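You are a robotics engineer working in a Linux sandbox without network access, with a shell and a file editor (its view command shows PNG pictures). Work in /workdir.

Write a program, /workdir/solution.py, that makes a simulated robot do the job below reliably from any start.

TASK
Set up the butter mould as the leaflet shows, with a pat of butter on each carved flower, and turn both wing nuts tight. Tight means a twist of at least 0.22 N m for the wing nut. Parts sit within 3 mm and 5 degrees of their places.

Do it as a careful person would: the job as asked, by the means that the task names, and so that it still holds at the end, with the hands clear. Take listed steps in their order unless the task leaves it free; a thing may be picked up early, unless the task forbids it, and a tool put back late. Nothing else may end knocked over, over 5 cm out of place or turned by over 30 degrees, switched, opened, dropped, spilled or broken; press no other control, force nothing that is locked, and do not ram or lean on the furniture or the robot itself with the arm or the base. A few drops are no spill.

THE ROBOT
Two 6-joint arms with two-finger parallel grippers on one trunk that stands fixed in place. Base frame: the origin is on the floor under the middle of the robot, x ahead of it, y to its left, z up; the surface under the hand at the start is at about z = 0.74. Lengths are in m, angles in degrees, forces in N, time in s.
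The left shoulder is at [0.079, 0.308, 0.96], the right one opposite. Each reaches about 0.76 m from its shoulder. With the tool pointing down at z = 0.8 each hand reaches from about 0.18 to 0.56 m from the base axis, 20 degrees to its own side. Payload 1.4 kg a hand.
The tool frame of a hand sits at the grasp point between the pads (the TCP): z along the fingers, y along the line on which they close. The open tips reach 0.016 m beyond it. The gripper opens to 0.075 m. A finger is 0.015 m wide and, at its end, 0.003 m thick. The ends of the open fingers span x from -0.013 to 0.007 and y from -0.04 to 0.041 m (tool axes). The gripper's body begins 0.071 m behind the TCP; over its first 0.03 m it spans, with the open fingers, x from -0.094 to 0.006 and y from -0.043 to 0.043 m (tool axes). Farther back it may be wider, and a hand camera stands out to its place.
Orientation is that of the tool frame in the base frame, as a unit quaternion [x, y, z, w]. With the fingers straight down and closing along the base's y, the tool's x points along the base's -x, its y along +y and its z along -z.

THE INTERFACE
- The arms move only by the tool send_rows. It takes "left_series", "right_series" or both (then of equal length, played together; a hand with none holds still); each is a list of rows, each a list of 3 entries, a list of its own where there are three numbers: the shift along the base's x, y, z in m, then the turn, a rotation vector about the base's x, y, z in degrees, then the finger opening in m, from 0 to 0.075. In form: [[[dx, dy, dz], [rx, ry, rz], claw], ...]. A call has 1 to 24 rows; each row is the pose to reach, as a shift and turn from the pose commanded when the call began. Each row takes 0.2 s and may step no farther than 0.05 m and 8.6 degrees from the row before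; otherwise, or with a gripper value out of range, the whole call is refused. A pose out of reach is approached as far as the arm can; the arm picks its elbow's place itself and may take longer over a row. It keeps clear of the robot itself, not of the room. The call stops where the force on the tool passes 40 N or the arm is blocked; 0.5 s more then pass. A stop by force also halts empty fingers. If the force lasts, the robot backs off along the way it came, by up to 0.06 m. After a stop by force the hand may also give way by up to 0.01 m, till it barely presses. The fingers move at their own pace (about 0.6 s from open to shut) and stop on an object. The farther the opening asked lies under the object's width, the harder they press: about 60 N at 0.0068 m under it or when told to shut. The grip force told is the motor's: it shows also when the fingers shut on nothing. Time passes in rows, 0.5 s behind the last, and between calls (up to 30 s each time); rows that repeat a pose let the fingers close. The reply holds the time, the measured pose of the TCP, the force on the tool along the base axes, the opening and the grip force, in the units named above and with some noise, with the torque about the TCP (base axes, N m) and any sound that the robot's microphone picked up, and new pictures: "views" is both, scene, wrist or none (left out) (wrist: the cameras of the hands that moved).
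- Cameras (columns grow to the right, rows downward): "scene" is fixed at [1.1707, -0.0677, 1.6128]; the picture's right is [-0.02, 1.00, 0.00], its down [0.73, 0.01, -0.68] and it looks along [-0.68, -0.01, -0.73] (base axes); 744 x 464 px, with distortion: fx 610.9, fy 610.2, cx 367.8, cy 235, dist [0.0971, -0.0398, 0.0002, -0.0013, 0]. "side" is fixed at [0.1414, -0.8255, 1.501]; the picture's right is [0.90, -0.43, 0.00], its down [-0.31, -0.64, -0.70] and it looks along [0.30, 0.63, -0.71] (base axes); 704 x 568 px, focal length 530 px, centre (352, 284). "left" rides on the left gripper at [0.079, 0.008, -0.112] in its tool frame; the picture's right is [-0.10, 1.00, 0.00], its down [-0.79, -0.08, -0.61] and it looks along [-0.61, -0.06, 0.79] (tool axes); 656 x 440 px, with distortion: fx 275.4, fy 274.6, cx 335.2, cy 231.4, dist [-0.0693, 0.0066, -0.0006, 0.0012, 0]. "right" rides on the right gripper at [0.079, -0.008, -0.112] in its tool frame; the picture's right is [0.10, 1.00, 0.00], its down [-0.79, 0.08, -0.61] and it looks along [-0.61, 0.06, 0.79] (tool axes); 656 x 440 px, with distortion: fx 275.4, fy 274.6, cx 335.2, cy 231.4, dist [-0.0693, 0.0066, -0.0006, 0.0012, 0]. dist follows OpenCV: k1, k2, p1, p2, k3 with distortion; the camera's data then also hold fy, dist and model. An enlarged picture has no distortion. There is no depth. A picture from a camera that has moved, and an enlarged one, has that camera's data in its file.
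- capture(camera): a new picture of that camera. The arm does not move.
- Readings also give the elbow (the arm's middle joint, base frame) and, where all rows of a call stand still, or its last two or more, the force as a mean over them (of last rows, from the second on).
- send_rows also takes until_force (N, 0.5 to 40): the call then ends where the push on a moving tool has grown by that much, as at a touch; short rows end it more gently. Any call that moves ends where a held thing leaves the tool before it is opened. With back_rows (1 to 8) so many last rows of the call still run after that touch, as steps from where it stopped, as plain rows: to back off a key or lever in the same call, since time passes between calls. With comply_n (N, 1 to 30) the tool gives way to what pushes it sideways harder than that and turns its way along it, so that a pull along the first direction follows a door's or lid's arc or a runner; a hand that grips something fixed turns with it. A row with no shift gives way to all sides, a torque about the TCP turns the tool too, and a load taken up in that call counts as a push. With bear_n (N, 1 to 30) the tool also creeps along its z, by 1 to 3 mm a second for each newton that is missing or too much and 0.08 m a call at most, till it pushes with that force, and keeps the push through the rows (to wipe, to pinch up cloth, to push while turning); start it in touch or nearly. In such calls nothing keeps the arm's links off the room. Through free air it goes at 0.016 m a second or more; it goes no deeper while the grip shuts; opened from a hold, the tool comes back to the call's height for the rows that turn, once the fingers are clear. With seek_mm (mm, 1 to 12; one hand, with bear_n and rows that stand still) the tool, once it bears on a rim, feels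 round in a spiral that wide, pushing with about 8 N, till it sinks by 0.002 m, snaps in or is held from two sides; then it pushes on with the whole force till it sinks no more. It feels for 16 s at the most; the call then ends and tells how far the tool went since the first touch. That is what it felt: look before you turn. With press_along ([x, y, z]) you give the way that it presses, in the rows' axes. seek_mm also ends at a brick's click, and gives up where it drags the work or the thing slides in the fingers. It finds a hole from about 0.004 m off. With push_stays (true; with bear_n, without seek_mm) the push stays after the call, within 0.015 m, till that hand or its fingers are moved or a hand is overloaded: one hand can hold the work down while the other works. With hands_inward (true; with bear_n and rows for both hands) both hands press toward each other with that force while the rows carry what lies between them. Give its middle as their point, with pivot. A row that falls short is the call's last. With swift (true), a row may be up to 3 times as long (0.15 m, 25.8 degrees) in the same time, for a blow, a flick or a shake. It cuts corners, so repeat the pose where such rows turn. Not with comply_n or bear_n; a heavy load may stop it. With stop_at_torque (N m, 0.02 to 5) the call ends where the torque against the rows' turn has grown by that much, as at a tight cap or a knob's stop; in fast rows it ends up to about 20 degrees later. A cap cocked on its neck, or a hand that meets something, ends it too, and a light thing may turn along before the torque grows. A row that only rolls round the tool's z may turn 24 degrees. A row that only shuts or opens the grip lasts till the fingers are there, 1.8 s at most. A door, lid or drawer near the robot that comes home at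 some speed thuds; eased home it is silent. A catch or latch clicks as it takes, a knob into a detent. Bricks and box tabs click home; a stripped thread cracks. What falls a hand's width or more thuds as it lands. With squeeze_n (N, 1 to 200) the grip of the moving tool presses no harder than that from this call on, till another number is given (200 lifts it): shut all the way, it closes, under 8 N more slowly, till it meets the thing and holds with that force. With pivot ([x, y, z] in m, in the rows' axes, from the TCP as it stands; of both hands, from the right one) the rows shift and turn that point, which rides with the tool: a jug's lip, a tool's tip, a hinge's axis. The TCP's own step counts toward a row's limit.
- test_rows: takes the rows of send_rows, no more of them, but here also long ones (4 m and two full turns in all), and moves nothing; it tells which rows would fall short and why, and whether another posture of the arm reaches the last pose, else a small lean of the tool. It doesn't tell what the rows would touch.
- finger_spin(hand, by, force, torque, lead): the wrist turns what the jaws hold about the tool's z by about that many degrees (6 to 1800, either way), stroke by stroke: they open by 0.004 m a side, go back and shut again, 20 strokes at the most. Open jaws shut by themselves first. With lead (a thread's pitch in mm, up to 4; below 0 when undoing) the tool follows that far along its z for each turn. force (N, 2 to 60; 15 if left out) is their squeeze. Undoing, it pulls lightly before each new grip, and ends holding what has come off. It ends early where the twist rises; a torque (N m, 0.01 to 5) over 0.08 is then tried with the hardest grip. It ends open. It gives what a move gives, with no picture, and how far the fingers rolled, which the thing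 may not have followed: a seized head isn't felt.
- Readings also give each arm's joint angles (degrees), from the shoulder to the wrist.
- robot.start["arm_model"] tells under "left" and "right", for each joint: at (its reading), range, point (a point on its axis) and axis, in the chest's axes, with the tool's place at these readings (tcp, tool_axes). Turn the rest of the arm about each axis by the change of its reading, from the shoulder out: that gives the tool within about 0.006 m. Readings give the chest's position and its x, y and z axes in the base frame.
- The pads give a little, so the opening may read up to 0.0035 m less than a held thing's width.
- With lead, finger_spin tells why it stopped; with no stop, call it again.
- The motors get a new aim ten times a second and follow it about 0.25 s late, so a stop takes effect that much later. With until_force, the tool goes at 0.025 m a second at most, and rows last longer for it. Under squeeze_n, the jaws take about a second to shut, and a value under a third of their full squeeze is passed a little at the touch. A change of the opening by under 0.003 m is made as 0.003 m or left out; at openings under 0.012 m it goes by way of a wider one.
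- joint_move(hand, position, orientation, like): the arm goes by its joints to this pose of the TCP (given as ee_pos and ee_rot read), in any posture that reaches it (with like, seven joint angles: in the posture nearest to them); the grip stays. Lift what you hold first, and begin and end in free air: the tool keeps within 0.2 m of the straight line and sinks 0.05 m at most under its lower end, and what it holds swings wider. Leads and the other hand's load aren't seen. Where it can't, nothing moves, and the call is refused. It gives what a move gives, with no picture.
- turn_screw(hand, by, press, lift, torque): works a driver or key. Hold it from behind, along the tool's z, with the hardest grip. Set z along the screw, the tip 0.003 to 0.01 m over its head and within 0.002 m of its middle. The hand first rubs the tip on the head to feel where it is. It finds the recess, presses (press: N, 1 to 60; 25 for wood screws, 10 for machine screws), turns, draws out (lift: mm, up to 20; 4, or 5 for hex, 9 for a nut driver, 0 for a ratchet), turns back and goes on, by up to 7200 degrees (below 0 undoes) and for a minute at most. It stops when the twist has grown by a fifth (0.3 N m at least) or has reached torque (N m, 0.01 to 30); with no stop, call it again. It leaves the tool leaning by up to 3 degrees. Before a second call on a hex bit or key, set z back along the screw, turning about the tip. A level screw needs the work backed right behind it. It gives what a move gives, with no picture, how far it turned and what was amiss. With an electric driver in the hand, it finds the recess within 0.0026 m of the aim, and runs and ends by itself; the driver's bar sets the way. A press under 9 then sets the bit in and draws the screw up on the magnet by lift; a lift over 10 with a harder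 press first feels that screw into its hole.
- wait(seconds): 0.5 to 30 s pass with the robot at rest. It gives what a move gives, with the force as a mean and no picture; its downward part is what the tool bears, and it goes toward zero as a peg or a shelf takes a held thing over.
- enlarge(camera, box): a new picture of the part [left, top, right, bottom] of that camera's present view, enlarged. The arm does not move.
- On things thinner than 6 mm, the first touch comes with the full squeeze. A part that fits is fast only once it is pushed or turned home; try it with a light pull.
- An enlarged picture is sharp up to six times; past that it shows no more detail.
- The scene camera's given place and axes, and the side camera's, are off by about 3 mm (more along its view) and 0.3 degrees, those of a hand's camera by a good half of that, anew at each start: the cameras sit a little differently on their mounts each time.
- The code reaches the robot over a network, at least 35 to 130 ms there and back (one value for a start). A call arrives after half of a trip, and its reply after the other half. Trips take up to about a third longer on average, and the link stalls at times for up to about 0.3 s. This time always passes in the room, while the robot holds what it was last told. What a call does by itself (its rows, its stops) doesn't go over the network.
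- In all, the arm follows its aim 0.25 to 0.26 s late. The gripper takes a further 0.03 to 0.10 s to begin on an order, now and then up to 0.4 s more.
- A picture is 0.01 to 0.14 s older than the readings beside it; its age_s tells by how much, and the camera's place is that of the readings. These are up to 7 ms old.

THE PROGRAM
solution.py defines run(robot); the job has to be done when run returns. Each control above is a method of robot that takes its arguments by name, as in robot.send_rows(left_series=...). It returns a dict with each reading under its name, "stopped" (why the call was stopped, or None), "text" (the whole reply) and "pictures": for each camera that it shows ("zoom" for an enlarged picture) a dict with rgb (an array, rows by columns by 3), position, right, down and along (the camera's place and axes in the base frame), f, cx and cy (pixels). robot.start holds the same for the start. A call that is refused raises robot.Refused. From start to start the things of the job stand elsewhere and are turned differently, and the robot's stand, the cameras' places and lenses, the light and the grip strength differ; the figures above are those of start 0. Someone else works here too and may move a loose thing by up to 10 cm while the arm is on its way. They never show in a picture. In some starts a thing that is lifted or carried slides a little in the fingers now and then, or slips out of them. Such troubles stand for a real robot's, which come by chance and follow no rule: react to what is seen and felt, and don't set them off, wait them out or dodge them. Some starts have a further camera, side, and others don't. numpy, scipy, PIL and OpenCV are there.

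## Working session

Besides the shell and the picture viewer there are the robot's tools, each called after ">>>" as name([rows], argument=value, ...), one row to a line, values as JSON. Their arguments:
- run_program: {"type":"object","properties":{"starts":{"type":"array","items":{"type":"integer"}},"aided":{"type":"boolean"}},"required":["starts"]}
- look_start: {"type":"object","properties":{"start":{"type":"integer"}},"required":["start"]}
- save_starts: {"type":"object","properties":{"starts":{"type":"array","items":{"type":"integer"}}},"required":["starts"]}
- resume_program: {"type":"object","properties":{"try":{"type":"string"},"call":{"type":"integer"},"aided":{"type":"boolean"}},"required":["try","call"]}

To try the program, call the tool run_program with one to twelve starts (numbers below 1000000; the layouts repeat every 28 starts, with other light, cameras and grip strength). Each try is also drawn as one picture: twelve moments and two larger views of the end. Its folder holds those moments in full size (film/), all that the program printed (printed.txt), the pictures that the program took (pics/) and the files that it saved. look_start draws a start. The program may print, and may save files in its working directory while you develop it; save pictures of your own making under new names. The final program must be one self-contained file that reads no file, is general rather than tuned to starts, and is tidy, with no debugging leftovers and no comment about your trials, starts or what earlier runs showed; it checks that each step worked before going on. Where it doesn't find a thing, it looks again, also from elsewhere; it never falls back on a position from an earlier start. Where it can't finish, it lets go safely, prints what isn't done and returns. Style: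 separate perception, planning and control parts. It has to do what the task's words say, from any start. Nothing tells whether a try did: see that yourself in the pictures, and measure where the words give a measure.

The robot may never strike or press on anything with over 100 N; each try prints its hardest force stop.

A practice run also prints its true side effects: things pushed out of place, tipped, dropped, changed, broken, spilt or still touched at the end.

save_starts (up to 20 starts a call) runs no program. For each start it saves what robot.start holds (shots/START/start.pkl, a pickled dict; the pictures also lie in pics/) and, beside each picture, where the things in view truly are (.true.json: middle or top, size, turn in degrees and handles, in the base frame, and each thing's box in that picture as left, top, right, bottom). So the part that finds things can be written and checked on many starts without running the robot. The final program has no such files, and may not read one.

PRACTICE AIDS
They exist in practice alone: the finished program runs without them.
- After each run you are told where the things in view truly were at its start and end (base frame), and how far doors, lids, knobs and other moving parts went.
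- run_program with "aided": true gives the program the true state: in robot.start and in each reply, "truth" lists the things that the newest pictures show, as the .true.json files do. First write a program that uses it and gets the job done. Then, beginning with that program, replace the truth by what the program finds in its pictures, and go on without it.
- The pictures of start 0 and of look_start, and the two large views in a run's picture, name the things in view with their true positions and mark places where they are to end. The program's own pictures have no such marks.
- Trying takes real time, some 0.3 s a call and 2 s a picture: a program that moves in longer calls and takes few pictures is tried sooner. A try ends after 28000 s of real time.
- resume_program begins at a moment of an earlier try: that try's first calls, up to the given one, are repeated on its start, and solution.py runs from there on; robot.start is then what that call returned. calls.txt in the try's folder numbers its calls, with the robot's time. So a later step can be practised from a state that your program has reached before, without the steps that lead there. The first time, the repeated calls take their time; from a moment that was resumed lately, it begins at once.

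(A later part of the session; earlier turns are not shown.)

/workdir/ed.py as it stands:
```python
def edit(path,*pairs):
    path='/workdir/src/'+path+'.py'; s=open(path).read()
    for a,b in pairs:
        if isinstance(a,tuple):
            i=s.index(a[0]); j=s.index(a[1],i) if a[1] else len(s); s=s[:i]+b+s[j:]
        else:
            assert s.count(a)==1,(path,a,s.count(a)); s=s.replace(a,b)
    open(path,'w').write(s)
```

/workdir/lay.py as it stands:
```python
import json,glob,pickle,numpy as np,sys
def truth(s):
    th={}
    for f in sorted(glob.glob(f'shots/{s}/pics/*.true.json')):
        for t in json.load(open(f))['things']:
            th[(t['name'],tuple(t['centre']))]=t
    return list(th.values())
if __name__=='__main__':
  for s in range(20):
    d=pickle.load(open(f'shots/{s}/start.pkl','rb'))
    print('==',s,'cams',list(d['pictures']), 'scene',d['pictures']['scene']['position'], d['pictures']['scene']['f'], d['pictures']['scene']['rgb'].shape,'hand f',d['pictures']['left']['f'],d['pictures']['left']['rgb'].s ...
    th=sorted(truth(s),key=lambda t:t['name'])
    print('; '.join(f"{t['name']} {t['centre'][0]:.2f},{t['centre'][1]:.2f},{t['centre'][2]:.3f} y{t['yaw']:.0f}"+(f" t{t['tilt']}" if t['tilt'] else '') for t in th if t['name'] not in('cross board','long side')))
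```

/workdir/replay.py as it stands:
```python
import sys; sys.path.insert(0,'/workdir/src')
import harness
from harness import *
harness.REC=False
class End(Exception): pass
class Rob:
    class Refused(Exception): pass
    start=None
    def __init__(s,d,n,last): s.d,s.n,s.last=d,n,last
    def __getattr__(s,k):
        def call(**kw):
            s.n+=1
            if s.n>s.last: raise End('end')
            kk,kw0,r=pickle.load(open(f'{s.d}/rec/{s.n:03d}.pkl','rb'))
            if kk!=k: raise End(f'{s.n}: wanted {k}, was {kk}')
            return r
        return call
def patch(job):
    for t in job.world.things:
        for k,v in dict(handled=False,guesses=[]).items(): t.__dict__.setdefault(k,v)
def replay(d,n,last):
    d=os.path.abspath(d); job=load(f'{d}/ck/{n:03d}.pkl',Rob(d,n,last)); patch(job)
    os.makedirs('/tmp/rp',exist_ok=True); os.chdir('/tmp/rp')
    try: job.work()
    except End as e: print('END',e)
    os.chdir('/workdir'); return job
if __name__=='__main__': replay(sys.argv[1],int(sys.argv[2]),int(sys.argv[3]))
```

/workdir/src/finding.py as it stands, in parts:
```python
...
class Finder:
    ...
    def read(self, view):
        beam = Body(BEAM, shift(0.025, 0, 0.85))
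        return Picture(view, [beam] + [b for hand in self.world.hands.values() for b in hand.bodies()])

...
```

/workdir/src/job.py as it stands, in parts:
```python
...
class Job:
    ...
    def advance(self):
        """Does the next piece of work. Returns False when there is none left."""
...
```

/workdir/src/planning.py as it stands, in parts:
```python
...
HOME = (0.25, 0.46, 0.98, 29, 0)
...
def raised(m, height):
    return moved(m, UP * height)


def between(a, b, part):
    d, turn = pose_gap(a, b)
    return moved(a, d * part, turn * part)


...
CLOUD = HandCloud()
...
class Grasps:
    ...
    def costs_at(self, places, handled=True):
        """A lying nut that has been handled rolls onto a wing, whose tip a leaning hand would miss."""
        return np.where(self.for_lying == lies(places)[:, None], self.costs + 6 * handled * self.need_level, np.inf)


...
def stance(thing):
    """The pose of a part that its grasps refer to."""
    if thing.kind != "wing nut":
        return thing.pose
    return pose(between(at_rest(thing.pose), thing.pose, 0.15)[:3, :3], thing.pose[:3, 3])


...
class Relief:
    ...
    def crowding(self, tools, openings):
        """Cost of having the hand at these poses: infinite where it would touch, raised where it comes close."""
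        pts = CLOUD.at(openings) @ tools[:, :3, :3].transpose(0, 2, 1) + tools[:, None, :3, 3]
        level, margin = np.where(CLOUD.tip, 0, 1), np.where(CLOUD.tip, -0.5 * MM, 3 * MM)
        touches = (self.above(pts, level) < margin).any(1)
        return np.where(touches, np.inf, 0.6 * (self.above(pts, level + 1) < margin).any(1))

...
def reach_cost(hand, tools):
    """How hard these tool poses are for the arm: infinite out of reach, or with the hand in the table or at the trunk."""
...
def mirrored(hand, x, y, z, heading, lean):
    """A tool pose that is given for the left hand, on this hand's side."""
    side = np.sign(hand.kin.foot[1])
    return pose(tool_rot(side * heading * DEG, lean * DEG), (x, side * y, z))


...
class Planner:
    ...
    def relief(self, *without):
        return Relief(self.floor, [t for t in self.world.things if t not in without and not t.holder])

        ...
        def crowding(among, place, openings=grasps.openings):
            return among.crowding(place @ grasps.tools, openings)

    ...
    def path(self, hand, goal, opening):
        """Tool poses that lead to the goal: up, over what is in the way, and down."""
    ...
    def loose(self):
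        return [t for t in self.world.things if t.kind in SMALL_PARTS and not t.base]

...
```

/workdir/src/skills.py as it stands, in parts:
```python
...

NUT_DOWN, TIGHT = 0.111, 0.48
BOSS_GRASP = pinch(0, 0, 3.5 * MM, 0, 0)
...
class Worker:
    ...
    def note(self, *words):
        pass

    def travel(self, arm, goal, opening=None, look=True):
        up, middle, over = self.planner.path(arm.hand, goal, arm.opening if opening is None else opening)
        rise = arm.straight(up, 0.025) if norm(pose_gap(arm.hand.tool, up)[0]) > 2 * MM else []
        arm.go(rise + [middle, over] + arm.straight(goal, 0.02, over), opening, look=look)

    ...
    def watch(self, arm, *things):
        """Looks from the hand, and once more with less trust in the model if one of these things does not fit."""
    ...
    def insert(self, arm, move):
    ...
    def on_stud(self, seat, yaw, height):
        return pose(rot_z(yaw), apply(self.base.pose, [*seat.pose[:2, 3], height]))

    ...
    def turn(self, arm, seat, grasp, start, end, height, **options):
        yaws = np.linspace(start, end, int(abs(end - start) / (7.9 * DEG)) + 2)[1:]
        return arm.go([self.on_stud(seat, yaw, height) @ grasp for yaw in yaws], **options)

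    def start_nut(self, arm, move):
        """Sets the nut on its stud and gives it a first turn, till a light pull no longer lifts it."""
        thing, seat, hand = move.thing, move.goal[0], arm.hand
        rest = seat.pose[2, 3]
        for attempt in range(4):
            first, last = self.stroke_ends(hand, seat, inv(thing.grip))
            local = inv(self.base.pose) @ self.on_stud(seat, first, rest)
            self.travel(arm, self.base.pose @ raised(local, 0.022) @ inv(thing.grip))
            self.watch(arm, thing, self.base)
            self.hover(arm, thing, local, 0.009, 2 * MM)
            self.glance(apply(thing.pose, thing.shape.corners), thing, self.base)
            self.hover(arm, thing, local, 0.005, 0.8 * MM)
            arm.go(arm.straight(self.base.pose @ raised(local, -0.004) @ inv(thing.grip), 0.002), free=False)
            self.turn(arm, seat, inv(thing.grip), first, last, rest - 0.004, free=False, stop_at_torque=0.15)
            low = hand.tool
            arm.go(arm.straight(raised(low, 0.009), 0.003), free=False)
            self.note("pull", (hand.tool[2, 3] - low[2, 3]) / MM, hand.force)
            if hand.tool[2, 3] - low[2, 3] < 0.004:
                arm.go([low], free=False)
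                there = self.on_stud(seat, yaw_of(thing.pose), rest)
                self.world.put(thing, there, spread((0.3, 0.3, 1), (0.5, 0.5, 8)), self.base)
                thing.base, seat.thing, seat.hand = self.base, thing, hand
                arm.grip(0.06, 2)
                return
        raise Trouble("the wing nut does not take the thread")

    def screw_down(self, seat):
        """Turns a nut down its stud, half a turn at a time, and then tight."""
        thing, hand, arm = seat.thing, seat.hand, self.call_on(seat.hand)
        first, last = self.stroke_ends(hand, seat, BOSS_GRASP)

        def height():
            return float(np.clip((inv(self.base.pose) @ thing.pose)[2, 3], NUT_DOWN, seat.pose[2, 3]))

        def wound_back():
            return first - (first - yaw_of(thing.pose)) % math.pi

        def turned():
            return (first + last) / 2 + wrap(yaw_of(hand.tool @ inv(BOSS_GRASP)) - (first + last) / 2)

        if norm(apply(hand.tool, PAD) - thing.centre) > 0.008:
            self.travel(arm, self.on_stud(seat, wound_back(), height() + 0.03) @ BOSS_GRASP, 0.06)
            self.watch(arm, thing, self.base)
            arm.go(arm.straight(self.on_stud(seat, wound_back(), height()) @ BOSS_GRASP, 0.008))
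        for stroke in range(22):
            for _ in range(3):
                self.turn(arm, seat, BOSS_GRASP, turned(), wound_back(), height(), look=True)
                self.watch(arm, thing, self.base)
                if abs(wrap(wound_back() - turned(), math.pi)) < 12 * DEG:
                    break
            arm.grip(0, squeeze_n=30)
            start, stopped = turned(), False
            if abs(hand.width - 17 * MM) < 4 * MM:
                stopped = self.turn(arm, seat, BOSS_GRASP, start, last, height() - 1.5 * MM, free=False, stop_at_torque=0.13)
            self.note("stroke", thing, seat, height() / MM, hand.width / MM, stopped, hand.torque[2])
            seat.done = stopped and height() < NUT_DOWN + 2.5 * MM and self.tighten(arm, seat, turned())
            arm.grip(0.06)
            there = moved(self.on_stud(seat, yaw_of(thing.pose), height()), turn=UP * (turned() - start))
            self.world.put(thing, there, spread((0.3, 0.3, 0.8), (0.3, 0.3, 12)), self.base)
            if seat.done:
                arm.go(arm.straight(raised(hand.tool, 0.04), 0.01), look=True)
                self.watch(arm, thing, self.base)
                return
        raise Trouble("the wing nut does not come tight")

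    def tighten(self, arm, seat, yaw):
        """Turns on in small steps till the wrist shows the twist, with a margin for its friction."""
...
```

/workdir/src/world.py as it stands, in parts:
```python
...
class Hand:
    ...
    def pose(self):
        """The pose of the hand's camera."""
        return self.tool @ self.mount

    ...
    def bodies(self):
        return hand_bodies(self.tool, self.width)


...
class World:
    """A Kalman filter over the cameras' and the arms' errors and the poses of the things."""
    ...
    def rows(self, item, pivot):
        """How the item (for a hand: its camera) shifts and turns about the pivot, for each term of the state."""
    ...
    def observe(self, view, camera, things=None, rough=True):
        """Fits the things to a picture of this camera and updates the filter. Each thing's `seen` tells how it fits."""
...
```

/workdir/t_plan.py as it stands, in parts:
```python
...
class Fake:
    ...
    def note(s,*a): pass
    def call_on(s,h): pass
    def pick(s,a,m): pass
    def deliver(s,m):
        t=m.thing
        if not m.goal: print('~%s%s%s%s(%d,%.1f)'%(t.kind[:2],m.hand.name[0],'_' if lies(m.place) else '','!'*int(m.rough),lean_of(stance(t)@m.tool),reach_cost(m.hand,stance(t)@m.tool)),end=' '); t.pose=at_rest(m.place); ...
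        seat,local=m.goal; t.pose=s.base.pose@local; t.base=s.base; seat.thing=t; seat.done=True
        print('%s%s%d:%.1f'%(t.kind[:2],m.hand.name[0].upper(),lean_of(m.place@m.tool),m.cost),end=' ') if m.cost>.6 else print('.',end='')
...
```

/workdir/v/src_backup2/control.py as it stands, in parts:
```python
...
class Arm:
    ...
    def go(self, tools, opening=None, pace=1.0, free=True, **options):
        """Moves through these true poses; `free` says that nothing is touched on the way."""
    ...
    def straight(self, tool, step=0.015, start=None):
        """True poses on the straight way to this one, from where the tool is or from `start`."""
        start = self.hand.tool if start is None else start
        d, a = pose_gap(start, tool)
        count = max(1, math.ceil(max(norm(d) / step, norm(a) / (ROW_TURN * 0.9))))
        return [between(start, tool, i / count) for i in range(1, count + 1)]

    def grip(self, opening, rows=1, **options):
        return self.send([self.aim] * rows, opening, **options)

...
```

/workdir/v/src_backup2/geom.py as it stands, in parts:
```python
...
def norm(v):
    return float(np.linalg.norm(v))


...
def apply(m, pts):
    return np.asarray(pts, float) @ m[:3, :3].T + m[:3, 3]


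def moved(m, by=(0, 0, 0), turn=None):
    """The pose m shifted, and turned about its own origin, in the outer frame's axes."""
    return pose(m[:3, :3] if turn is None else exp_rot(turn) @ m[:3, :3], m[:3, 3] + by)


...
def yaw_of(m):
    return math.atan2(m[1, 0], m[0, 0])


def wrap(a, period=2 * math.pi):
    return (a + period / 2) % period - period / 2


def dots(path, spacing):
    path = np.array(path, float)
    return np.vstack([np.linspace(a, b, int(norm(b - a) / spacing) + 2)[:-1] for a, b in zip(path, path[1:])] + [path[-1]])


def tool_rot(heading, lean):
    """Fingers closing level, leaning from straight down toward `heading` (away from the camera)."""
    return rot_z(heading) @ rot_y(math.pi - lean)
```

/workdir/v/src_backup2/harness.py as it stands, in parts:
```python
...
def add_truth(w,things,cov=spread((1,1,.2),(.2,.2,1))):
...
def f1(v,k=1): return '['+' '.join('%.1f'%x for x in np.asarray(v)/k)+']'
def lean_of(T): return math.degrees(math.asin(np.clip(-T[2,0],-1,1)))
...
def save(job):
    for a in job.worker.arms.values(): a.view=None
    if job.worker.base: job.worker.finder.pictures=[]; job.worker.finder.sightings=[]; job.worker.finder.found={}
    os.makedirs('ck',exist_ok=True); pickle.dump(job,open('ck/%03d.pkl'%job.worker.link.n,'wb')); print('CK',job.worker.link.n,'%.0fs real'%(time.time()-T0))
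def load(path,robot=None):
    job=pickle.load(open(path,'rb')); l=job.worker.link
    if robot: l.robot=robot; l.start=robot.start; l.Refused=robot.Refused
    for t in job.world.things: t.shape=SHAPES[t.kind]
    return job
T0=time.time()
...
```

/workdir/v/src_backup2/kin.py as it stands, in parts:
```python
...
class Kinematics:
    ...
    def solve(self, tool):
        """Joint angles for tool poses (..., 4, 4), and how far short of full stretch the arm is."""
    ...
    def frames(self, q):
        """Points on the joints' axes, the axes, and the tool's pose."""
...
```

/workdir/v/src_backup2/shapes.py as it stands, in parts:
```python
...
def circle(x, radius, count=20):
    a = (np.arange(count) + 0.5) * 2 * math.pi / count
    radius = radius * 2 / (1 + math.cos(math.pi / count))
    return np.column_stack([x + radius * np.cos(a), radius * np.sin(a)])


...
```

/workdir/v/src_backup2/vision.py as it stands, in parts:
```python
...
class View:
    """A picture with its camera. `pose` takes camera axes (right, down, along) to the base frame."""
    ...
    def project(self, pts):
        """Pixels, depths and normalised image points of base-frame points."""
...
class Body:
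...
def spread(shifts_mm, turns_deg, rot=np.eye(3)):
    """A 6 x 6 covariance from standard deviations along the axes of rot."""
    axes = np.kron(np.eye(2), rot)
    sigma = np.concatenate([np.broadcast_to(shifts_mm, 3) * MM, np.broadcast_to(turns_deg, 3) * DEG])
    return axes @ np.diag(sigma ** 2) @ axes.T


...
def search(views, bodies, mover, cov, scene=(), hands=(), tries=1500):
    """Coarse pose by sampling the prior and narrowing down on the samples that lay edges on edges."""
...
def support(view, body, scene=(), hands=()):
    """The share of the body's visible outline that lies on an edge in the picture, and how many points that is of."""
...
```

View /workdir/runs/039_start5/ov/376.jpg

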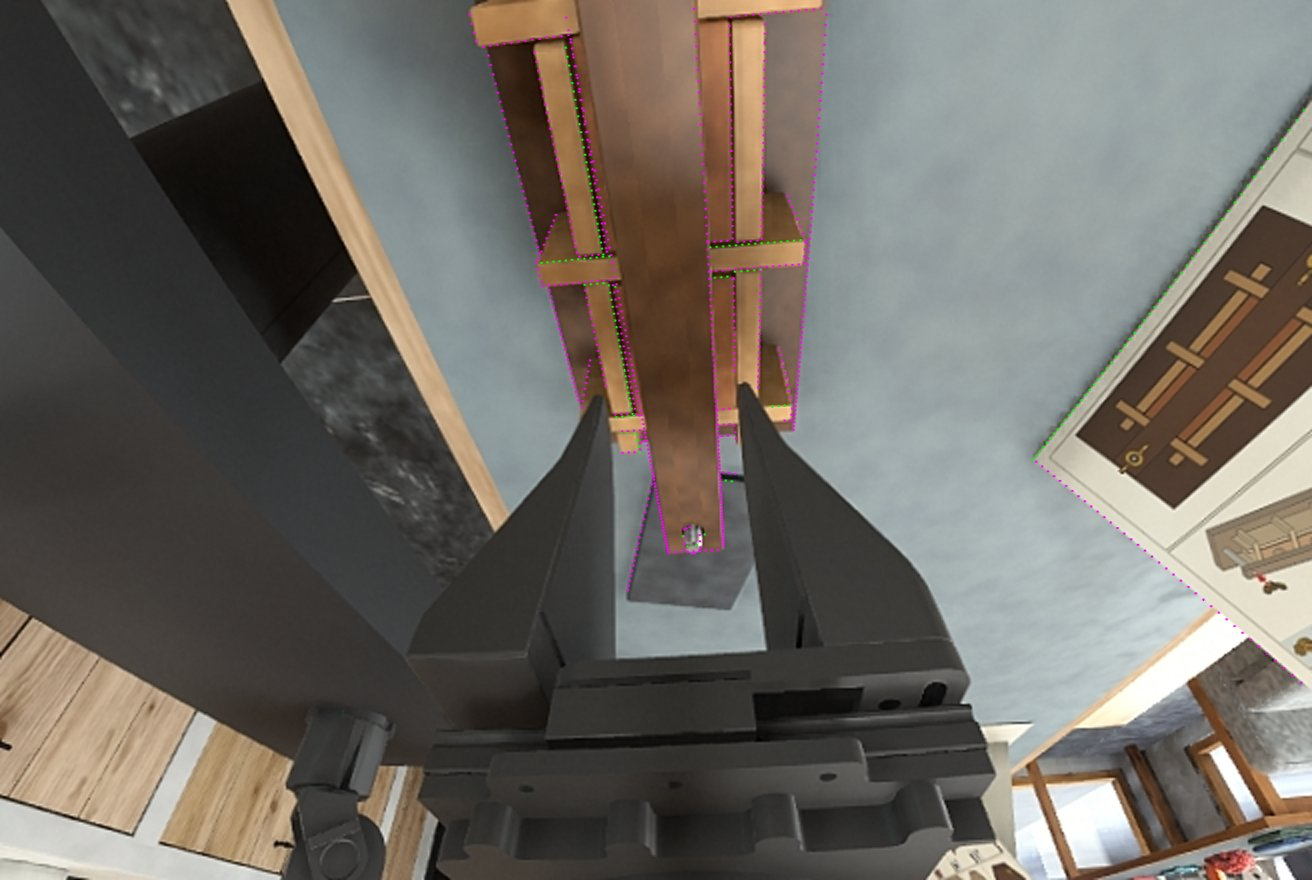

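```bash
cd /workdir; ls runs/039_start5/ck | tr '\n' ' ' | cut -c1-400; for a in "362 376" "376 391" "391 404" "404 419" "433 446"; do python replay.py runs/039_start5 $a 2>&1 | grep -E "placed|TROUBLE|END" | cut -c1-200; done
```

```text
011.pkl 020.pkl 031.pkl 036.pkl 039.pkl 043.pkl 053.pkl 057.pkl 060.pkl 069.pkl 074.pkl 084.pkl 088.pkl 091.pkl 100.pkl 105.pkl 109.pkl 112.pkl 121.pkl 125.pkl 139.pkl 153.pkl 167.pkl 184.pkl 202.pkl 218.pkl 235.pkl 249.pkl 264.pkl 279.pkl 294.pkl 308.pkl 325.pkl 343.pkl 360.pkl 376.pkl 391.pkl 404.pkl 419.pkl 433.pkl 446.pkl 462.pkl 475.pkl 491.pkl 521.pkl 546.pkl 565.pkl 641.pkl 661.pkl 738.pkl 
[391 895s] placed [-0.7 -0.0 -1.9] [-0.7 0.3 -0.0]
END end
[404 920s] placed [-0.9 0.3 -1.6] [-0.7 0.3 0.2]
END end
[419 946s] placed [-0.6 0.2 -2.0] [-0.7 0.3 0.0]
END end
[446 996s] placed [-0.4 0.3 -1.8] [-0.3 0.3 0.2]
END end
```

```bash
cd /workdir; python - <<'EOF'
from ed import edit
edit('skills',
('''NUT_DOWN, TIGHT = 0.111, 0.48''','''NUT_DOWN, PITCH, TIGHT = 0.111, 1.25 * MM, 0.48'''),
('''                thing.base, seat.thing, seat.hand = self.base, thing, hand
                arm.grip(0.06, 2)
''','''                thing.base, seat.thing, seat.hand = self.base, thing, hand
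                arm.grip(OPEN, 2)
'''),
('''    def screw_down(self, seat):''','''    def find_wings(self, arm, thing):
        """Looks at a nut on its stud, whichever way its wings point."""
        def agreement(where):
            others = [t for t in self.world.known if t is not thing]
            share, count = support(arm.view, Body(thing.shape, where), others, arm.hand.bodies())
            return (share - 0.5) * count

        self.watch(arm, self.base)
        best = max((moved(thing.pose, turn=UP * a * DEG) for a in range(-90, 90, 6)), key=agreement)
        if agreement(best) > agreement(thing.pose) + 2:
            self.world.put(thing, best, spread((0.3, 0.3, 0.8), (0.3, 0.3, 4)), self.base)
            self.world.observe(arm.view, arm.hand, [thing], rough=False)

    def screw_down(self, seat):'''),
('''            return first - (first - yaw_of(thing.pose)) % math.pi
''','''            return first + 11 * DEG - (first + 11 * DEG - yaw_of(thing.pose)) % math.pi
'''),
(('''        if norm(apply(hand.tool, PAD) - thing.centre) > 0.008:''','''            if seat.done:
                arm.go(arm.straight(raised(hand.tool, 0.04)'''),
'''        if norm(apply(hand.tool, PAD) - thing.centre) > 0.008:
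            self.travel(arm, self.on_stud(seat, wound_back(), height() + 0.03) @ BOSS_GRASP, OPEN)
            self.find_wings(arm, thing)
            arm.go(arm.straight(self.on_stud(seat, wound_back(), height()) @ BOSS_GRASP, 0.008))
        stops = 0
        for stroke in range(22):
            for _ in range(3):
                self.turn(arm, seat, BOSS_GRASP, turned(), wound_back(), height(), look=True)
                self.find_wings(arm, thing)
                if abs(wrap(wound_back() - turned(), math.pi)) < 12 * DEG:
                    break
            arm.grip(0, squeeze_n=30)
            start, stopped = turned(), False
            if abs(hand.width - 17 * MM) < 4 * MM:
                stopped = self.turn(arm, seat, BOSS_GRASP, start, last, height() - 1.5 * MM, free=False, stop_at_torque=0.13)
            stops = (stops + 1) * stopped
            self.note("stroke", thing, seat, height() / MM, hand.width / MM, stopped, hand.torque[2])
            seat.done = stopped and height() < NUT_DOWN + (1 + min(stops, 2) * 1.5) * MM and self.tighten(arm, seat, turned())
            arm.grip(OPEN)
            gone = turned() - start
            there = self.on_stud(seat, yaw_of(thing.pose) + gone, max(height() + PITCH * gone / (2 * math.pi), NUT_DOWN))
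            self.world.put(thing, there, spread((0.3, 0.3, 0.6), (0.3, 0.3, 12)), self.base)
'''),
('''                arm.go(arm.straight(raised(hand.tool, 0.04), 0.01), look=True)
                self.watch(arm, thing, self.base)
                return
''','''                arm.go(arm.straight(raised(hand.tool, 0.04), 0.01))
                return
'''))
edit('harness',
("'%.0fs real'%(time.time()-T0))","'%.0fs real %.0fs cpu'%(time.time()-T0,time.process_time()))"))
EOF
sed -n '/def screw_down/,/def tighten/p' src/skills.py; (python t_plan.py 0 1 2 3 4 5 6 7 8 9 > v/p1.txt 2>&1 &) ; python t_plan.py 10 11 12 13 14 15 16 17 18 19 > v/p2.txt 2>&1; sleep 5; cat v/p1.txt v/p2.txt | cut -c1-330
```

```text
    def screw_down(self, seat):
        """Turns a nut down its stud, half a turn at a time, and then tight."""
        thing, hand, arm = seat.thing, seat.hand, self.call_on(seat.hand)
        first, last = self.stroke_ends(hand, seat, BOSS_GRASP)

        def height():
            return float(np.clip((inv(self.base.pose) @ thing.pose)[2, 3], NUT_DOWN, seat.pose[2, 3]))

        def wound_back():
            return first + 11 * DEG - (first + 11 * DEG - yaw_of(thing.pose)) % math.pi

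        def turned():
            return (first + last) / 2 + wrap(yaw_of(hand.tool @ inv(BOSS_GRASP)) - (first + last) / 2)

        if norm(apply(hand.tool, PAD) - thing.centre) > 0.008:
            self.travel(arm, self.on_stud(seat, wound_back(), height() + 0.03) @ BOSS_GRASP, OPEN)
            self.find_wings(arm, thing)
            arm.go(arm.straight(self.on_stud(seat, wound_back(), height()) @ BOSS_GRASP, 0.008))
        stops = 0
        for stroke in range(22):
            for _ in range(3):
                self.turn(arm, seat, BOSS_GRASP, turned(), wound_back(), height(), look=True)
                self.find_wings(arm, thing)
                if abs(wrap(wound_back() - turned(), math.pi)) < 12 * DEG:
                    break
            arm.grip(0, squeeze_n=30)
            start, stopped = turned(), False
            if abs(hand.width - 17 * MM) < 4 * MM:
                stopped = self.turn(arm, seat, BOSS_GRASP, start, last, height() - 1.5 * MM, free=False, stop_at_torque=0.13)
            stops = (stops + 1) * stopped
            self.note("stroke", thing, seat, height() / MM, hand.width / MM, stopped, hand.torque[2])
            seat.done = stopped and height() < NUT_DOWN + (1 + min(stops, 2) * 1.5) * MM and self.tighten(arm, seat, turned())
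            arm.grip(OPEN)
            gone = turned() - start
            there = self.on_stud(seat, yaw_of(thing.pose) + gone, max(height() + PITCH * gone / (2 * math.pi), NUT_DOWN))
            self.world.put(thing, there, spread((0.3, 0.3, 0.6), (0.3, 0.3, 12)), self.base)
            if seat.done:
                arm.go(arm.straight(raised(hand.tool, 0.04), 0.01))
                return
        raise Trouble("the wing nut does not come tight")

    def tighten(self, arm, seat, yaw):
10 ~wil(-19,0.0) ~wir(-9,0.0) BASE [365.0 30.0] -100 (0.0, 'gap 96', '0s') Traceback (most recent call last):
  File "/workdir/t_plan.py", line 23, in <module>
    if not job.advance(): break
           ~~~~~~~~~~~^^
  File "/workdir/src/job.py", line 122, in advance
    self.build(step)
    ~~~~~~~~~~^^^^^^
  File "/workdir/src/job.py", line 97, in build
    if seat.kind != "wing nut" and any(self.worker.settle_in(t, seat) for t in parts):
                                   ~~~^^^^^^^^^^^^^^^^^^^^^^^^^^^^^^^^^^^^^^^^^^^^^^^
  File "/workdir/src/job.py", line 97, in <genexpr>
    if seat.kind != "wing nut" and any(self.worker.settle_in(t, seat) for t in parts):
                                       ^^^^^^^^^^^^^^^^^^^^^
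AttributeError: 'Fake' object has no attribute 'settle_in'
```

```bash
cd /workdir; pkill -f t_plan; sed -i 's/    def call_on(s,h): pass/    def call_on(s,h): pass\n    def settle_in(s,*a): return False/; s/t.pose=at_rest(m.place); return/t.pose=at_rest(m.place); t.handled=True; return/' t_plan.py; (python t_plan.py 0 1 2 3 4 5 6 7 8 9 > v/p1.txt 2>&1 &) ; python t_plan.py 10 11 12 13 14 15 16 17 18 19 > v/p2.txt 2>&1; sleep 20; cat v/p1.txt v/p2.txt | cut -c1-330
```

```text
0 ~prl(20,0.0) ~prr(9,0.0) ~cal!(54,0.0) ~wir_!(35,0.2) ~wir(-19,0.0) ~wir_(29,0.1) ~wir(-9,0.0) BASE [320.0 -30.0] -90 (0.073, 'gap 90', '0s') .caL20:0.8 ...........wiL0:1.6 10s
1 ~wil_!(20,0.1) ~wir(40,0.0) ~wil(-19,1.1) BASE [380.0 90.0] -80 (0.023, 'gap 125', '0s') caR29:1.1 caL47:2.8 ............7s
2 ~prr(9,0.0) ~wil(-19,0.2) ~wil_(29,0.0) ~wil(-9,0.0) BASE [305.0 15.0] 90 (0.0, 'gap 79', '4s') ~wil(40,0.0) .~cal(47,0.4) ....crL0:0.6 crL0:0.6 .....wiR0:0.8 wiL0:1.2 13s
3 ~wil(-9,0.2) ~wir(-9,0.0) BASE [365.0 -15.0] -80 (0.0, 'gap 90', '0s') .caL20:0.7 .........prR0:0.9 .wiL0:1.7 6s
4 ~prl(20,0.0) BASE [440.0 15.0] -90 (0.051, 'gap 67', '3s') .caR29:0.9 .loL20:2.0 crL0:3.8 crL0:1.8 ~crl(-9,0.0) ..buR9:1.2 ...FAIL there is no way to fetch a wing nut 15s
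5 ~prr(-29,0.7) ~wir(40,0.0) ~wil_(-29,0.3) ~wil(-19,0.0) BASE [350.0 45.0] 90 (0.0, 'gap 99', '0s') ..............8s
6 ~prr(9,0.0) ~wir(-9,0.0) ~wil(29,0.0) ~wil(20,0.1) BASE [350.0 75.0] -90 (0.0, 'gap 101', '0s') caR20:0.7 ~cal(40,0.0) .............8s
7 ~prl(9,0.0) ~prr(9,0.0) ~wil(-9,0.0) ~wir(-19,0.0) BASE [350.0 -60.0] -90 (0.0, 'gap 102', '0s') .~cal(39,0.0) .........prR29:0.6 ...10s
8 ~prr(9,0.0) ~wil_(15,0.0) ~wil(-9,0.0) ~wir_(40,0.0) ~wir(-9,0.0) BASE [365.0 15.0] 90 (0.047, 'gap 97', '0s') .caL-9:1.4 ............10s
9 ~wil(-19,0.0) BASE [395.0 0.0] -90 (0.0, 'gap 91', '0s') ~wir(40,0.0) ..........prL40:0.7 ..wiL0:0.8 7s
10 ~wil(-19,0.0) ~wir(-9,0.0) BASE [365.0 30.0] -100 (0.0, 'gap 96', '0s') .caR47:3.6 ...........wiL0:1.2 8s
11 ~wil(-9,0.0) ~wir(48,0.0) BASE [410.0 15.0] -80 (0.0, 'gap 87', '0s') ~cal!(54,0.9) .caL29:1.7 ........prR40:0.7 ...7s
12 ~wir(-9,0.0) ~wil(-19,0.0) BASE [425.0 15.0] 70 (0.0, 'gap 105', '0s') .~car(40,0.0) ....crL9:1.1 crL9:0.7 .buR29:1.7 .prL40:0.7 FAIL there is no way to fetch a press bar 7s
13 ~prr(20,0.0) ~wir(-9,0.2) ~wil_(15,0.0) ~wil(-29,0.0) BASE [440.0 15.0] -90 (0.0, 'gap 107', '0s') caR40:1.5 caL29:3.5 ........prR40:0.8 ...4s
14 ~wil(40,0.1) ~wir_(29,0.1) ~wir(-19,0.0) BASE [350.0 -45.0] -90 (0.0, 'gap 102', '0s') ..........prR40:0.9 ..wiL0:1.2 7s
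15 ~prr(9,0.0) ~wil(40,0.0) ~wir(40,0.1) ~cal!(48,0.6) BASE [380.0 15.0] 100 (0.0, 'gap 73', '3s') .caL47:2.6 ............11s
16 ~wir(-9,0.0) ~wir(40,0.0) ~wir(20,0.0) BASE [380.0 -60.0] -90 (0.0, 'gap 91', '0s') ......crL29:0.7 ...prR58:2.9 ..wiR0:2.5 14s
17 ~wir_(15,0.0) ~wil(40,0.0) ~wir(-19,0.0) BASE [410.0 15.0] 90 (0.023, 'gap 91', '0s') caL20:3.1 caR47:5.5 ...........wiL0:2.9 15s
18 ~prr(29,0.0) ~wil(40,0.0) ~wir_(40,1.2) ~wir(-19,0.0) BASE [425.0 45.0] -80 (0.0, 'gap 103', '0s') ~cal!(54,1.1) ..........prR40:0.9 ...13s
19 ~wil_(-19,1.7) ~wil(-9,0.0) ~wil_(-19,0.0) ~wil(-19,0.0) BASE [380.0 30.0] 110 (0.0, 'gap 91', '1s') caR29:0.7 caL40:2.1 ......buL20:0.8 .....9s
```

```bash
cd /workdir; cat > t_fail.py <<'EOF'
import sys; a0=sys.argv[1:]; sys.argv=sys.argv[:1]
exec(open('/workdir/t_plan.py').read())
s=int(a0[0]); st=pickle.load(open(f'shots/{s}/start.pkl','rb')); w=World(st); fl=add_truth(w,truth(s)); P=Planner(w); P.floor=fl; job=Job(Fake(w,P))
try:
    while job.advance(): pass
except Stuck as e: print('FAIL',e)
for t in w.things:
    if not t.base: print(t.kind,f1(t.pose[:3,3],MM),round(yaw_of(t.pose)/DEG))
for t in P.loose():
    g=GRASPS[t.kind]; tools=stance(t)@g.tools; cr=P.relief(t).crowding(tools,g.openings)
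    for h in P.hands:
        rc=reach_cost(h,tools); x,z=(tools[...,a,:3]@CLOUD.hull.T+tools[...,a,3:] for a in (0,2)); off=np.sqrt((np.maximum(x-BODY_FRONT,0)**2+np.maximum(BODY_LOW-z,0)**2).min(-1))
        q,spare=h.kin.solve(tools)
        ok=(spare>0)&(g.costs_at(stance(t)[None])[0]<np.inf)
        print(t.kind,h.name,[(round(lean_of(T)),round(float(r),1),float(c),round(o*1000)) for T,r,c,o in zip(tools[ok],rc[ok],cr[ok],off[ok])][:40])
EOF
python t_fail.py 4 | cut -c1-900; python t_fail.py 12 | cut -c1-900
```

```text
~prl(20,0.0) BASE [440.0 15.0] -90 (0.051, 'gap 67', '2s') .caR29:0.9 .loL20:2.0 crL0:3.8 crL0:1.8 ~crl(-9,0.0) ..buR9:1.2 ...FAIL there is no way to fetch a wing nut
base [440.0 15.0 740.0] -90
wing nut [212.8 353.6 749.0] 174
wing nut [172.1 489.6 749.0] 72
slate [303.0 -72.0 740.0] -89
board stand [285.0 545.0 740.0] -90
wing nut left [(-30, inf, inf, 41), (-20, inf, 0.0, 37), (-10, inf, 0.0, 35), (0, inf, 0.0, 35), (15, inf, 0.0, 34), (30, inf, 0.0, 31), (40, inf, 0.0, 28), (48, inf, 0.0, 27), (-30, inf, 0.0, 36), (-20, inf, 0.0, 34), (-10, inf, 0.0, 29), (0, inf, 0.0, 29), (15, inf, 0.0, 19), (30, inf, 0.0, 22), (40, inf, 0.0, 24), (48, inf, 0.6, 26), (0, inf, inf, 0), (20, inf, 0.0, 20), (35, inf, 0.0, 40), (47, inf, 0.0, 62), (0, inf, inf, 0), (20, inf, inf, 0), (35, inf, inf, 0), (47, inf, inf, 0)]
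wing nut right [(48, inf, 0.0, 27), (-30, inf, 0.0, 36)]
wing nut left [(-30, inf, inf, 35), (-20, inf, 0.0, 8), (-10, inf, 0.0, 0), (0, inf, 0.0, 0), (15, inf, 0.0, 0), (30, inf, 0.0, 0), (40, inf, 0.0, 0), (48, inf, 0.0, 0), (-30, inf, 0.0, 0), (-20, inf, 0.0, 0), (-10, inf, 0.0, 0), (0, inf, 0.0, 0), (15, inf, 0.0, 0), (30, inf, 0.0, 2), (40, inf, 0.0, 12), (48, inf, 0.0, 26), (0, inf, 0.6, 7), (20, inf, inf, 0), (35, inf, inf, 0), (47, inf, inf, 0), (0, inf, 0.6, 0), (20, inf, 0.0, 0), (35, inf, 0.0, 0), (47, inf, 0.0, 0)]
wing nut right []
~wir(-9,0.0) ~wil(-19,0.0) BASE [425.0 15.0] 70 (0.0, 'gap 105', '0s') .~car(40,0.0) ....crL9:1.1 crL9:0.7 .buR29:1.7 .prL40:0.7 FAIL there is no way to fetch a press bar
base [425.0 15.0 740.0] 70
press bar [223.0 -317.0 740.0] -85
wing nut [420.0 -400.0 740.0] 0
wing nut [480.0 320.0 740.0] 20
board stand [311.0 259.0 740.0] -90
slate [324.0 -243.0 740.0] 87
press bar left [(40, inf, 0.0, 37), (50, inf, 0.0, 35), (30, inf, 0.0, 36), (40, inf, 0.0, 34), (50, inf, 0.0, 32), (-30, inf, 0.0, 41), (-20, inf, 0.0, 40), (-30, inf, 0.0, 39), (-20, inf, 0.0, 38), (-10, inf, 0.0, 36), (-30, inf, 0.0, 43)]
press bar right [(-30, inf, 0.0, 46), (-20, inf, 0.0, 42), (-10, inf, 0.0, 41), (0, inf, 0.0, 40), (10, inf, 0.0, 40), (20, inf, 0.0, 40), (30, inf, 0.0, 38), (40, inf, 0.0, 37), (50, inf, 0.0, 35), (-30, inf, 0.0, 47), (-20, inf, 0.0, 44), (-10, inf, 0.0, 43), (0, inf, 0.0, 42), (10, inf, 0.0, 42), (20, inf, 0.0, 42), (30, inf, 0.0, 40), (40, inf, 0.0, 39), (-30, inf, 0.0, 44), (-20, inf, 0.0, 41), (-10, inf, 0.0, 39), (0, inf, 0.0, 38), (10, inf, 0.0, 38), (20, inf, 0.0, 38), (30, inf, 0.0, 36), (40, inf, 0.0, 34), (50, inf, 0.0, 32), (-30, inf, 0.0, 41), (-20, inf, 0.0, 40), (-10, inf, 0.0, 39), (0, inf, 0.0, 34), (10, inf, 0.0, 28),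 (20, inf, 0.0, 29), (30, inf, 0.0, 31), (40, inf, 0.0, 33), (50, inf, 0.0, 35), (-30, inf, 0.0, 39), (-20, inf, 0.0, 38), (-10, inf, 0.0, 36), (0, inf, 0.0, 33), (10, inf, 0.0, 26)]
wing nut left []
wing nut right [(-20, 0.4, 0.0, 244), (0, 0.0, 0.0, 193), (20, 0.0, 0.0, 154), (40, 0.0, 0.0, 143), (-20, inf, 0.0, 158), (0, inf, 0.0, 202), (20, inf, 0.0, 228), (40, inf, 0.0, 262)]
wing nut left [(0, 0.0, 0.0, 252), (20, 0.0, 0.0, 216), (40, 0.0, 0.0, 204), (-20, inf, 0.0, 216), (0, inf, 0.0, 247), (20, inf, 0.0, 271)]
wing nut right []
```

```bash
cd /workdir; cat > solution.py <<'EOF'
import sys; sys.path.insert(0,'/workdir/src')
from harness import *
import planning
planning.BODY_FRONT=-1
def run(robot):
    w=World(robot.start); hand=w.hands['left']; arm=Arm(robot,w,'left')
    Arm(robot,w,'right').go([mirrored(w.hands['right'],*HOME)])
    arm.go([mirrored(hand,*HOME)])
    rng=np.random.default_rng(int(robot.start['left_ee_pos'][0]*1e4)); out=[]
    t0=time.time()
    while len(out)<700 and time.time()-t0<900:
        T=pose(tool_rot(rng.uniform(-180,180)*DEG,rng.uniform(-30,58)*DEG),rng.uniform([.13,-.25,.745],[.33,.6,.81]))
        up=moved(T,(0.08,0,0.0))
        if reach_cost(hand,T)==np.inf or reach_cost(hand,up)==np.inf: continue
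        if apply(T,CLOUD.hull)[:,0].min()>0.14: continue
        q0=hand.kin.solve(arm.aim)[0]; q1=hand.kin.solve(up)[0]
        aims=[hand.kin.frames(q0+(q1-q0)*p)[2] for p in np.linspace(0,1,9)[1:]]+[between(up,T,p) for p in np.linspace(0,1,17)[1:]]
        try: r=robot.test_rows(left_series=arm.rows(aims))
        except robot.Refused as e: r={'text':'REFUSED '+str(e)}
        out.append((aims,r['text']))
    pickle.dump((robot.start,out),open('probe.pkl','wb'))
    print(len(out),sum('body' in t for _,t in out),time.time()-t0,robot.start['chest position'])
EOF
```

```text
(no output)
```

>>> run_program(starts=[0,4], aided=true)

```text
start 0: the program ran to its end; ended at 104 s after 702 calls; force stops 0; side effects: none; picture: runs/041_start0/film.png
truly, at the start (base frame, m): mould base middle [0.47, -0.093, 0.8], turned -92.0 degrees; long side middle [0.372, 0.305, 0.776], turned 24.0 degrees; long side middle [0.393, 0.259, 0.776], turned 24.0 degrees; cross board middle [0.413, 0.213, 0.773], turned 24.0 degrees; cross board middle [0.434, 0.168, 0.773], turned 24.0 degrees; cross board middle [0.454, 0.122, 0.773], turned 24.0 degrees; carved plate middle [0.692, 0.129, 0.746], turned -144.0 degrees; butter pat middle [0.379, -0.377, 0.762], turned 6.0 degrees; pressing block middle [0.338, 0.031, 0.756], turned 16.0 degrees; carved plate middle [0.592, -0.404, 0.746], turned 141.0 degrees; butter pat middle [0.388, -0.462, 0.762], turned 6.0 degrees; pressing block middle [0.347, -0.088, 0.756], turned -159.0 degrees; press bar middle [0.286, -0.421, 0.747], turned -93.0 degrees; wing nut middle [0.582, 0.013, 0.749], turned -137.0 degrees; wing nut middle [0.629, -0.217, 0.749], turned 76.0 degrees; butter slate middle [0.383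, -0.419, 0.744], turned -84.0 degrees
truly, at the end (base frame, m): mould base middle [0.47, -0.093, 0.8], turned -92.0 degrees; long side middle [0.372, 0.305, 0.776], turned 24.0 degrees; long side middle [0.393, 0.259, 0.776], turned 24.0 degrees; cross board middle [0.413, 0.213, 0.773], turned 24.0 degrees; cross board middle [0.434, 0.168, 0.773], turned 24.0 degrees; cross board middle [0.454, 0.122, 0.773], turned 24.0 degrees; carved plate middle [0.692, 0.129, 0.746], turned -144.0 degrees; butter pat middle [0.379, -0.377, 0.762], turned 6.0 degrees; pressing block middle [0.338, 0.031, 0.756], turned 16.0 degrees; carved plate middle [0.592, -0.404, 0.746], turned 141.0 degrees; butter pat middle [0.388, -0.462, 0.762], turned 6.0 degrees; pressing block middle [0.347, -0.088, 0.756], turned -159.0 degrees; press bar middle [0.286, -0.421, 0.747], turned -93.0 degrees; wing nut middle [0.582, 0.013, 0.749], turned -137.0 degrees; wing nut middle [0.629, -0.217, 0.749], turned 76.0 degrees; butter slate middle [0.383, -0.419, 0.744], turned -84.0 degrees
700 457 241.7563726902008 [-0.0001, -0.0001, 0.9601]

start 4: the program ran to its end; ended at 81 s after 702 calls; force stops 0; side effects: none; picture: runs/041_start4/film.png
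truly, at the start (base frame, m): mould base middle [0.371, 0.197, 0.8], turned -176.0 degrees; long side middle [0.285, 0.645, 0.776], turned 0.0 degrees; long side middle [0.285, 0.595, 0.776], turned 0.0 degrees; cross board middle [0.285, 0.545, 0.773], turned 0.0 degrees; cross board middle [0.285, 0.495, 0.773], turned 0.0 degrees; cross board middle [0.285, 0.445, 0.773], turned 0.0 degrees; carved plate middle [0.446, 0.403, 0.746], turned -159.0 degrees; butter pat middle [0.302, -0.029, 0.762], turned 1.0 degrees; pressing block middle [0.427, 0.504, 0.756], turned -49.0 degrees; carved plate middle [0.628, -0.12, 0.746], turned 30.0 degrees; butter pat middle [0.304, -0.115, 0.762], turned 1.0 degrees; pressing block middle [0.48, 0.039, 0.756], turned 157.0 degrees; press bar middle [0.363, -0.244, 0.747], turned -23.0 degrees; wing nut middle [0.214, 0.365, 0.749], turned 174.0 degrees; wing nut middle [0.183, 0.486, 0.749], turned 72.0 degrees; butter slate middle [0.303, -0.072, 0.744], turned -89.0 degrees
truly, at the end (base frame, m): mould base middle [0.371, 0.197, 0.8], turned -176.0 degrees; long side middle [0.285, 0.645, 0.776], turned 0.0 degrees; long side middle [0.285, 0.595, 0.776], turned 0.0 degrees; cross board middle [0.285, 0.545, 0.773], turned 0.0 degrees; cross board middle [0.285, 0.495, 0.773], turned 0.0 degrees; cross board middle [0.285, 0.445, 0.773], turned 0.0 degrees; carved plate middle [0.446, 0.403, 0.746], turned -159.0 degrees; butter pat middle [0.302, -0.029, 0.762], turned 1.0 degrees; pressing block middle [0.427, 0.504, 0.756], turned -49.0 degrees; carved plate middle [0.628, -0.12, 0.746], turned 30.0 degrees; butter pat middle [0.304, -0.115, 0.762], turned 1.0 degrees; pressing block middle [0.48, 0.039,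 0.756], turned 157.0 degrees; press bar middle [0.363, -0.244, 0.747], turned -23.0 degrees; wing nut middle [0.214, 0.365, 0.749], turned 174.0 degrees; wing nut middle [0.183, 0.486, 0.749], turned 72.0 degrees; little fir middle [0.28, -0.465, 0.767], turned -90.0 degrees
700 465 227.63563776016235 [-0.0, -0.0, 0.9601]
```

```bash
cd /workdir; cat > t_guard.py <<'EOF'
import sys; sys.path.insert(0,'/workdir/src')
from harness import *
import re
from scipy.optimize import differential_evolution, minimize
good,bad=[],[]
for f in ('040_start0','041_start0','041_start4'):
    st,out=pickle.load(open(f'runs/{f}/probe.pkl','rb'))
    for aims,t in out:
        if t.startswith('every'): good.append(aims[-1])
        elif 'fall short' in t:
            m=re.search(r'\(row (\d+): ([^;]*)',t); k=int(m.group(1))-1
            if 'body' in m.group(2) and k>8 and aims[k][2,3]<0.93: bad.append(aims[k]); good.append(aims[k-1])
good=np.array([g for g in good if g[2,3]<0.93]); bad=np.array(bad); print(len(good),len(bad))
pickle.dump((good,bad),open('v/guard.pkl','wb'))
EOF
python t_guard.py; cat > t_guard2.py <<'EOF'
import sys; sys.path.insert(0,'/workdir/src')
from harness import *
from scipy.optimize import minimize
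good,bad=pickle.load(open('v/guard.pkl','rb'))
T=np.vstack([good,bad]); y=np.r_[np.ones(len(good)),-np.ones(len(bad))]
def gap(p,T=T):
    S=p[4:].reshape(-1,4); S=np.vstack([S,S*[1,-1,1,1]])
    P=(T[:,:3,:3]@(S[:,:3].T*MM)).transpose(0,2,1)/MM+T[:,None,:3,3]/MM
    d=np.sqrt(np.maximum(P[...,0]-p[0],0)**2+np.maximum(p[1]-P[...,2],0)**2+np.maximum(P[...,2]-p[2],0)**2+np.maximum(np.abs(P[...,1])-p[3],0)**2)
    return (d-S[:,3]).min(1)
def loss(p): return np.log1p(np.log1p(np.exp(np.clip(-y*gap(p)/3,-30,30)))).mean()
rng=np.random.default_rng(0); res=[]
for k in range(8):
    p=np.r_[125,850,910,400, np.array([[-44,20,-80,60],[0,20,-80,40],[-44,0,-140,50],[80,0,-112,30],[-10,30,-10,20]]).ravel()]+rng.normal(size=24)*8
    r=minimize(loss,p,method='Powell',options=dict(maxfev=6000)); r=minimize(loss,r.x,method='L-BFGS-B')
    g=gap(r.x); print('%.3f'%r.fun,'wrong>5: good %d bad %d'%((g[y>0]<-5).sum(),(g[y<0]>5).sum()),r.x[:4].round(),r.x[4:].reshape(-1,4).round().tolist(),flush=True)
EOF
timeout 560 python t_guard2.py
```

```text
1419 729
0.264 wrong>5: good 6 bad 40 [152. 789. 854. 423.] [[-67.0, 28.0, -70.0, 50.0], [-8.0, 46.0, -51.0, 30.0], [-62.0, -2.0, -150.0, 44.0], [93.0, -0.0, -124.0, 17.0], [-3.0, 39.0, 9.0, 17.0]]
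0.263 wrong>5: good 6 bad 39 [153. 790. 855. 424.] [[-68.0, 30.0, -69.0, 46.0], [-8.0, 46.0, -50.0, 28.0], [-30.0, -2.0, -99.0, 52.0], [92.0, -0.0, -124.0, 16.0], [-4.0, 38.0, 7.0, 18.0]]
0.263 wrong>5: good 6 bad 41 [152. 789. 855. 424.] [[-68.0, 30.0, -69.0, 47.0], [-7.0, 47.0, -50.0, 28.0], [-25.0, 1.0, -103.0, 51.0], [93.0, -0.0, -124.0, 16.0], [-4.0, 38.0, 6.0, 19.0]]
0.264 wrong>5: good 6 bad 41 [152. 787. 856. 423.] [[-68.0, 31.0, -70.0, 46.0], [-7.0, 48.0, -52.0, 28.0], [-61.0, 1.0, -208.0, 73.0], [94.0, 0.0, -125.0, 15.0], [-5.0, 37.0, 2.0, 21.0]]
0.263 wrong>5: good 6 bad 39 [152. 790. 854. 424.] [[-67.0, 28.0, -69.0, 49.0], [-8.0, 46.0, -51.0, 29.0], [-3.0, 0.0, -156.0, 16.0], [93.0, -0.0, -124.0, 17.0], [-3.0, 38.0, 8.0, 18.0]]
0.320 wrong>5: good 35 bad 97 [109. 875. 786. 395.] [[-57.0, -15.0, -62.0, 127.0], [-4.0, 31.0, 0.0, 100.0], [85.0, -0.0, -125.0, 95.0], [-11.0, 43.0, -48.0, 101.0], [-104.0, -27.0, 31.0, 63.0]]
0.282 wrong>5: good 10 bad 69 [150. 788. 857. 422.] [[-65.0, 25.0, -71.0, 54.0], [-2.0, -0.0, -119.0, 38.0], [-42.0, -1.0, -149.0, 31.0], [95.0, -0.0, -126.0, 16.0], [-10.0, 44.0, -46.0, 34.0]]
0.281 wrong>5: good 15 bad 65 [149. 789. 858. 420.] [[-16.0, 39.0, -42.0, 41.0], [-74.0, 40.0, -69.0, 39.0], [30.0, 0.0, -151.0, 6.0], [95.0, 0.0, -127.0, 16.0], [-7.0, 26.0, -26.0, 10.0]]
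```

```bash
cd /workdir; cat > t_beam.py <<'EOF'
import sys; sys.path.insert(0,'/workdir/src')
from harness import *
st=pickle.load(open('shots/0/start.pkl','rb')); ims=[]
for c in ('scene','side'):
    v=View(st['pictures'][c]); im=cv2.resize(v.rgb,None,fx=1.4,fy=1.4,interpolation=cv2.INTER_CUBIC)
    for (x,z0,z1,y),col in (((.125,.85,.91,.4),(255,0,255)),((.147,.795,.85,.42),(0,255,0))):
        for a,b in [((x,-y,z),(x,y,z)) for z in (z0,z1)]+[((x,s*y,z0),(x,s*y,z1)) for s in(-1,1)]+[((x,s*y,z),(-.05,s*y,z)) for s in(-1,1) for z in (z0,z1)]:
            p=((v.project(dots([a,b],.01))[0]+.5)*1.4).astype(int)
            for q in p: cv2.circle(im,tuple(q.tolist()),1,col,-1)
    ims.append(im[:480,:985] if c=='scene' else im[:640,:985])
cv2.imwrite('v/beam.png',np.vstack(ims)[...,::-1])
EOF
python t_beam.py
```

```text
(no output)
```

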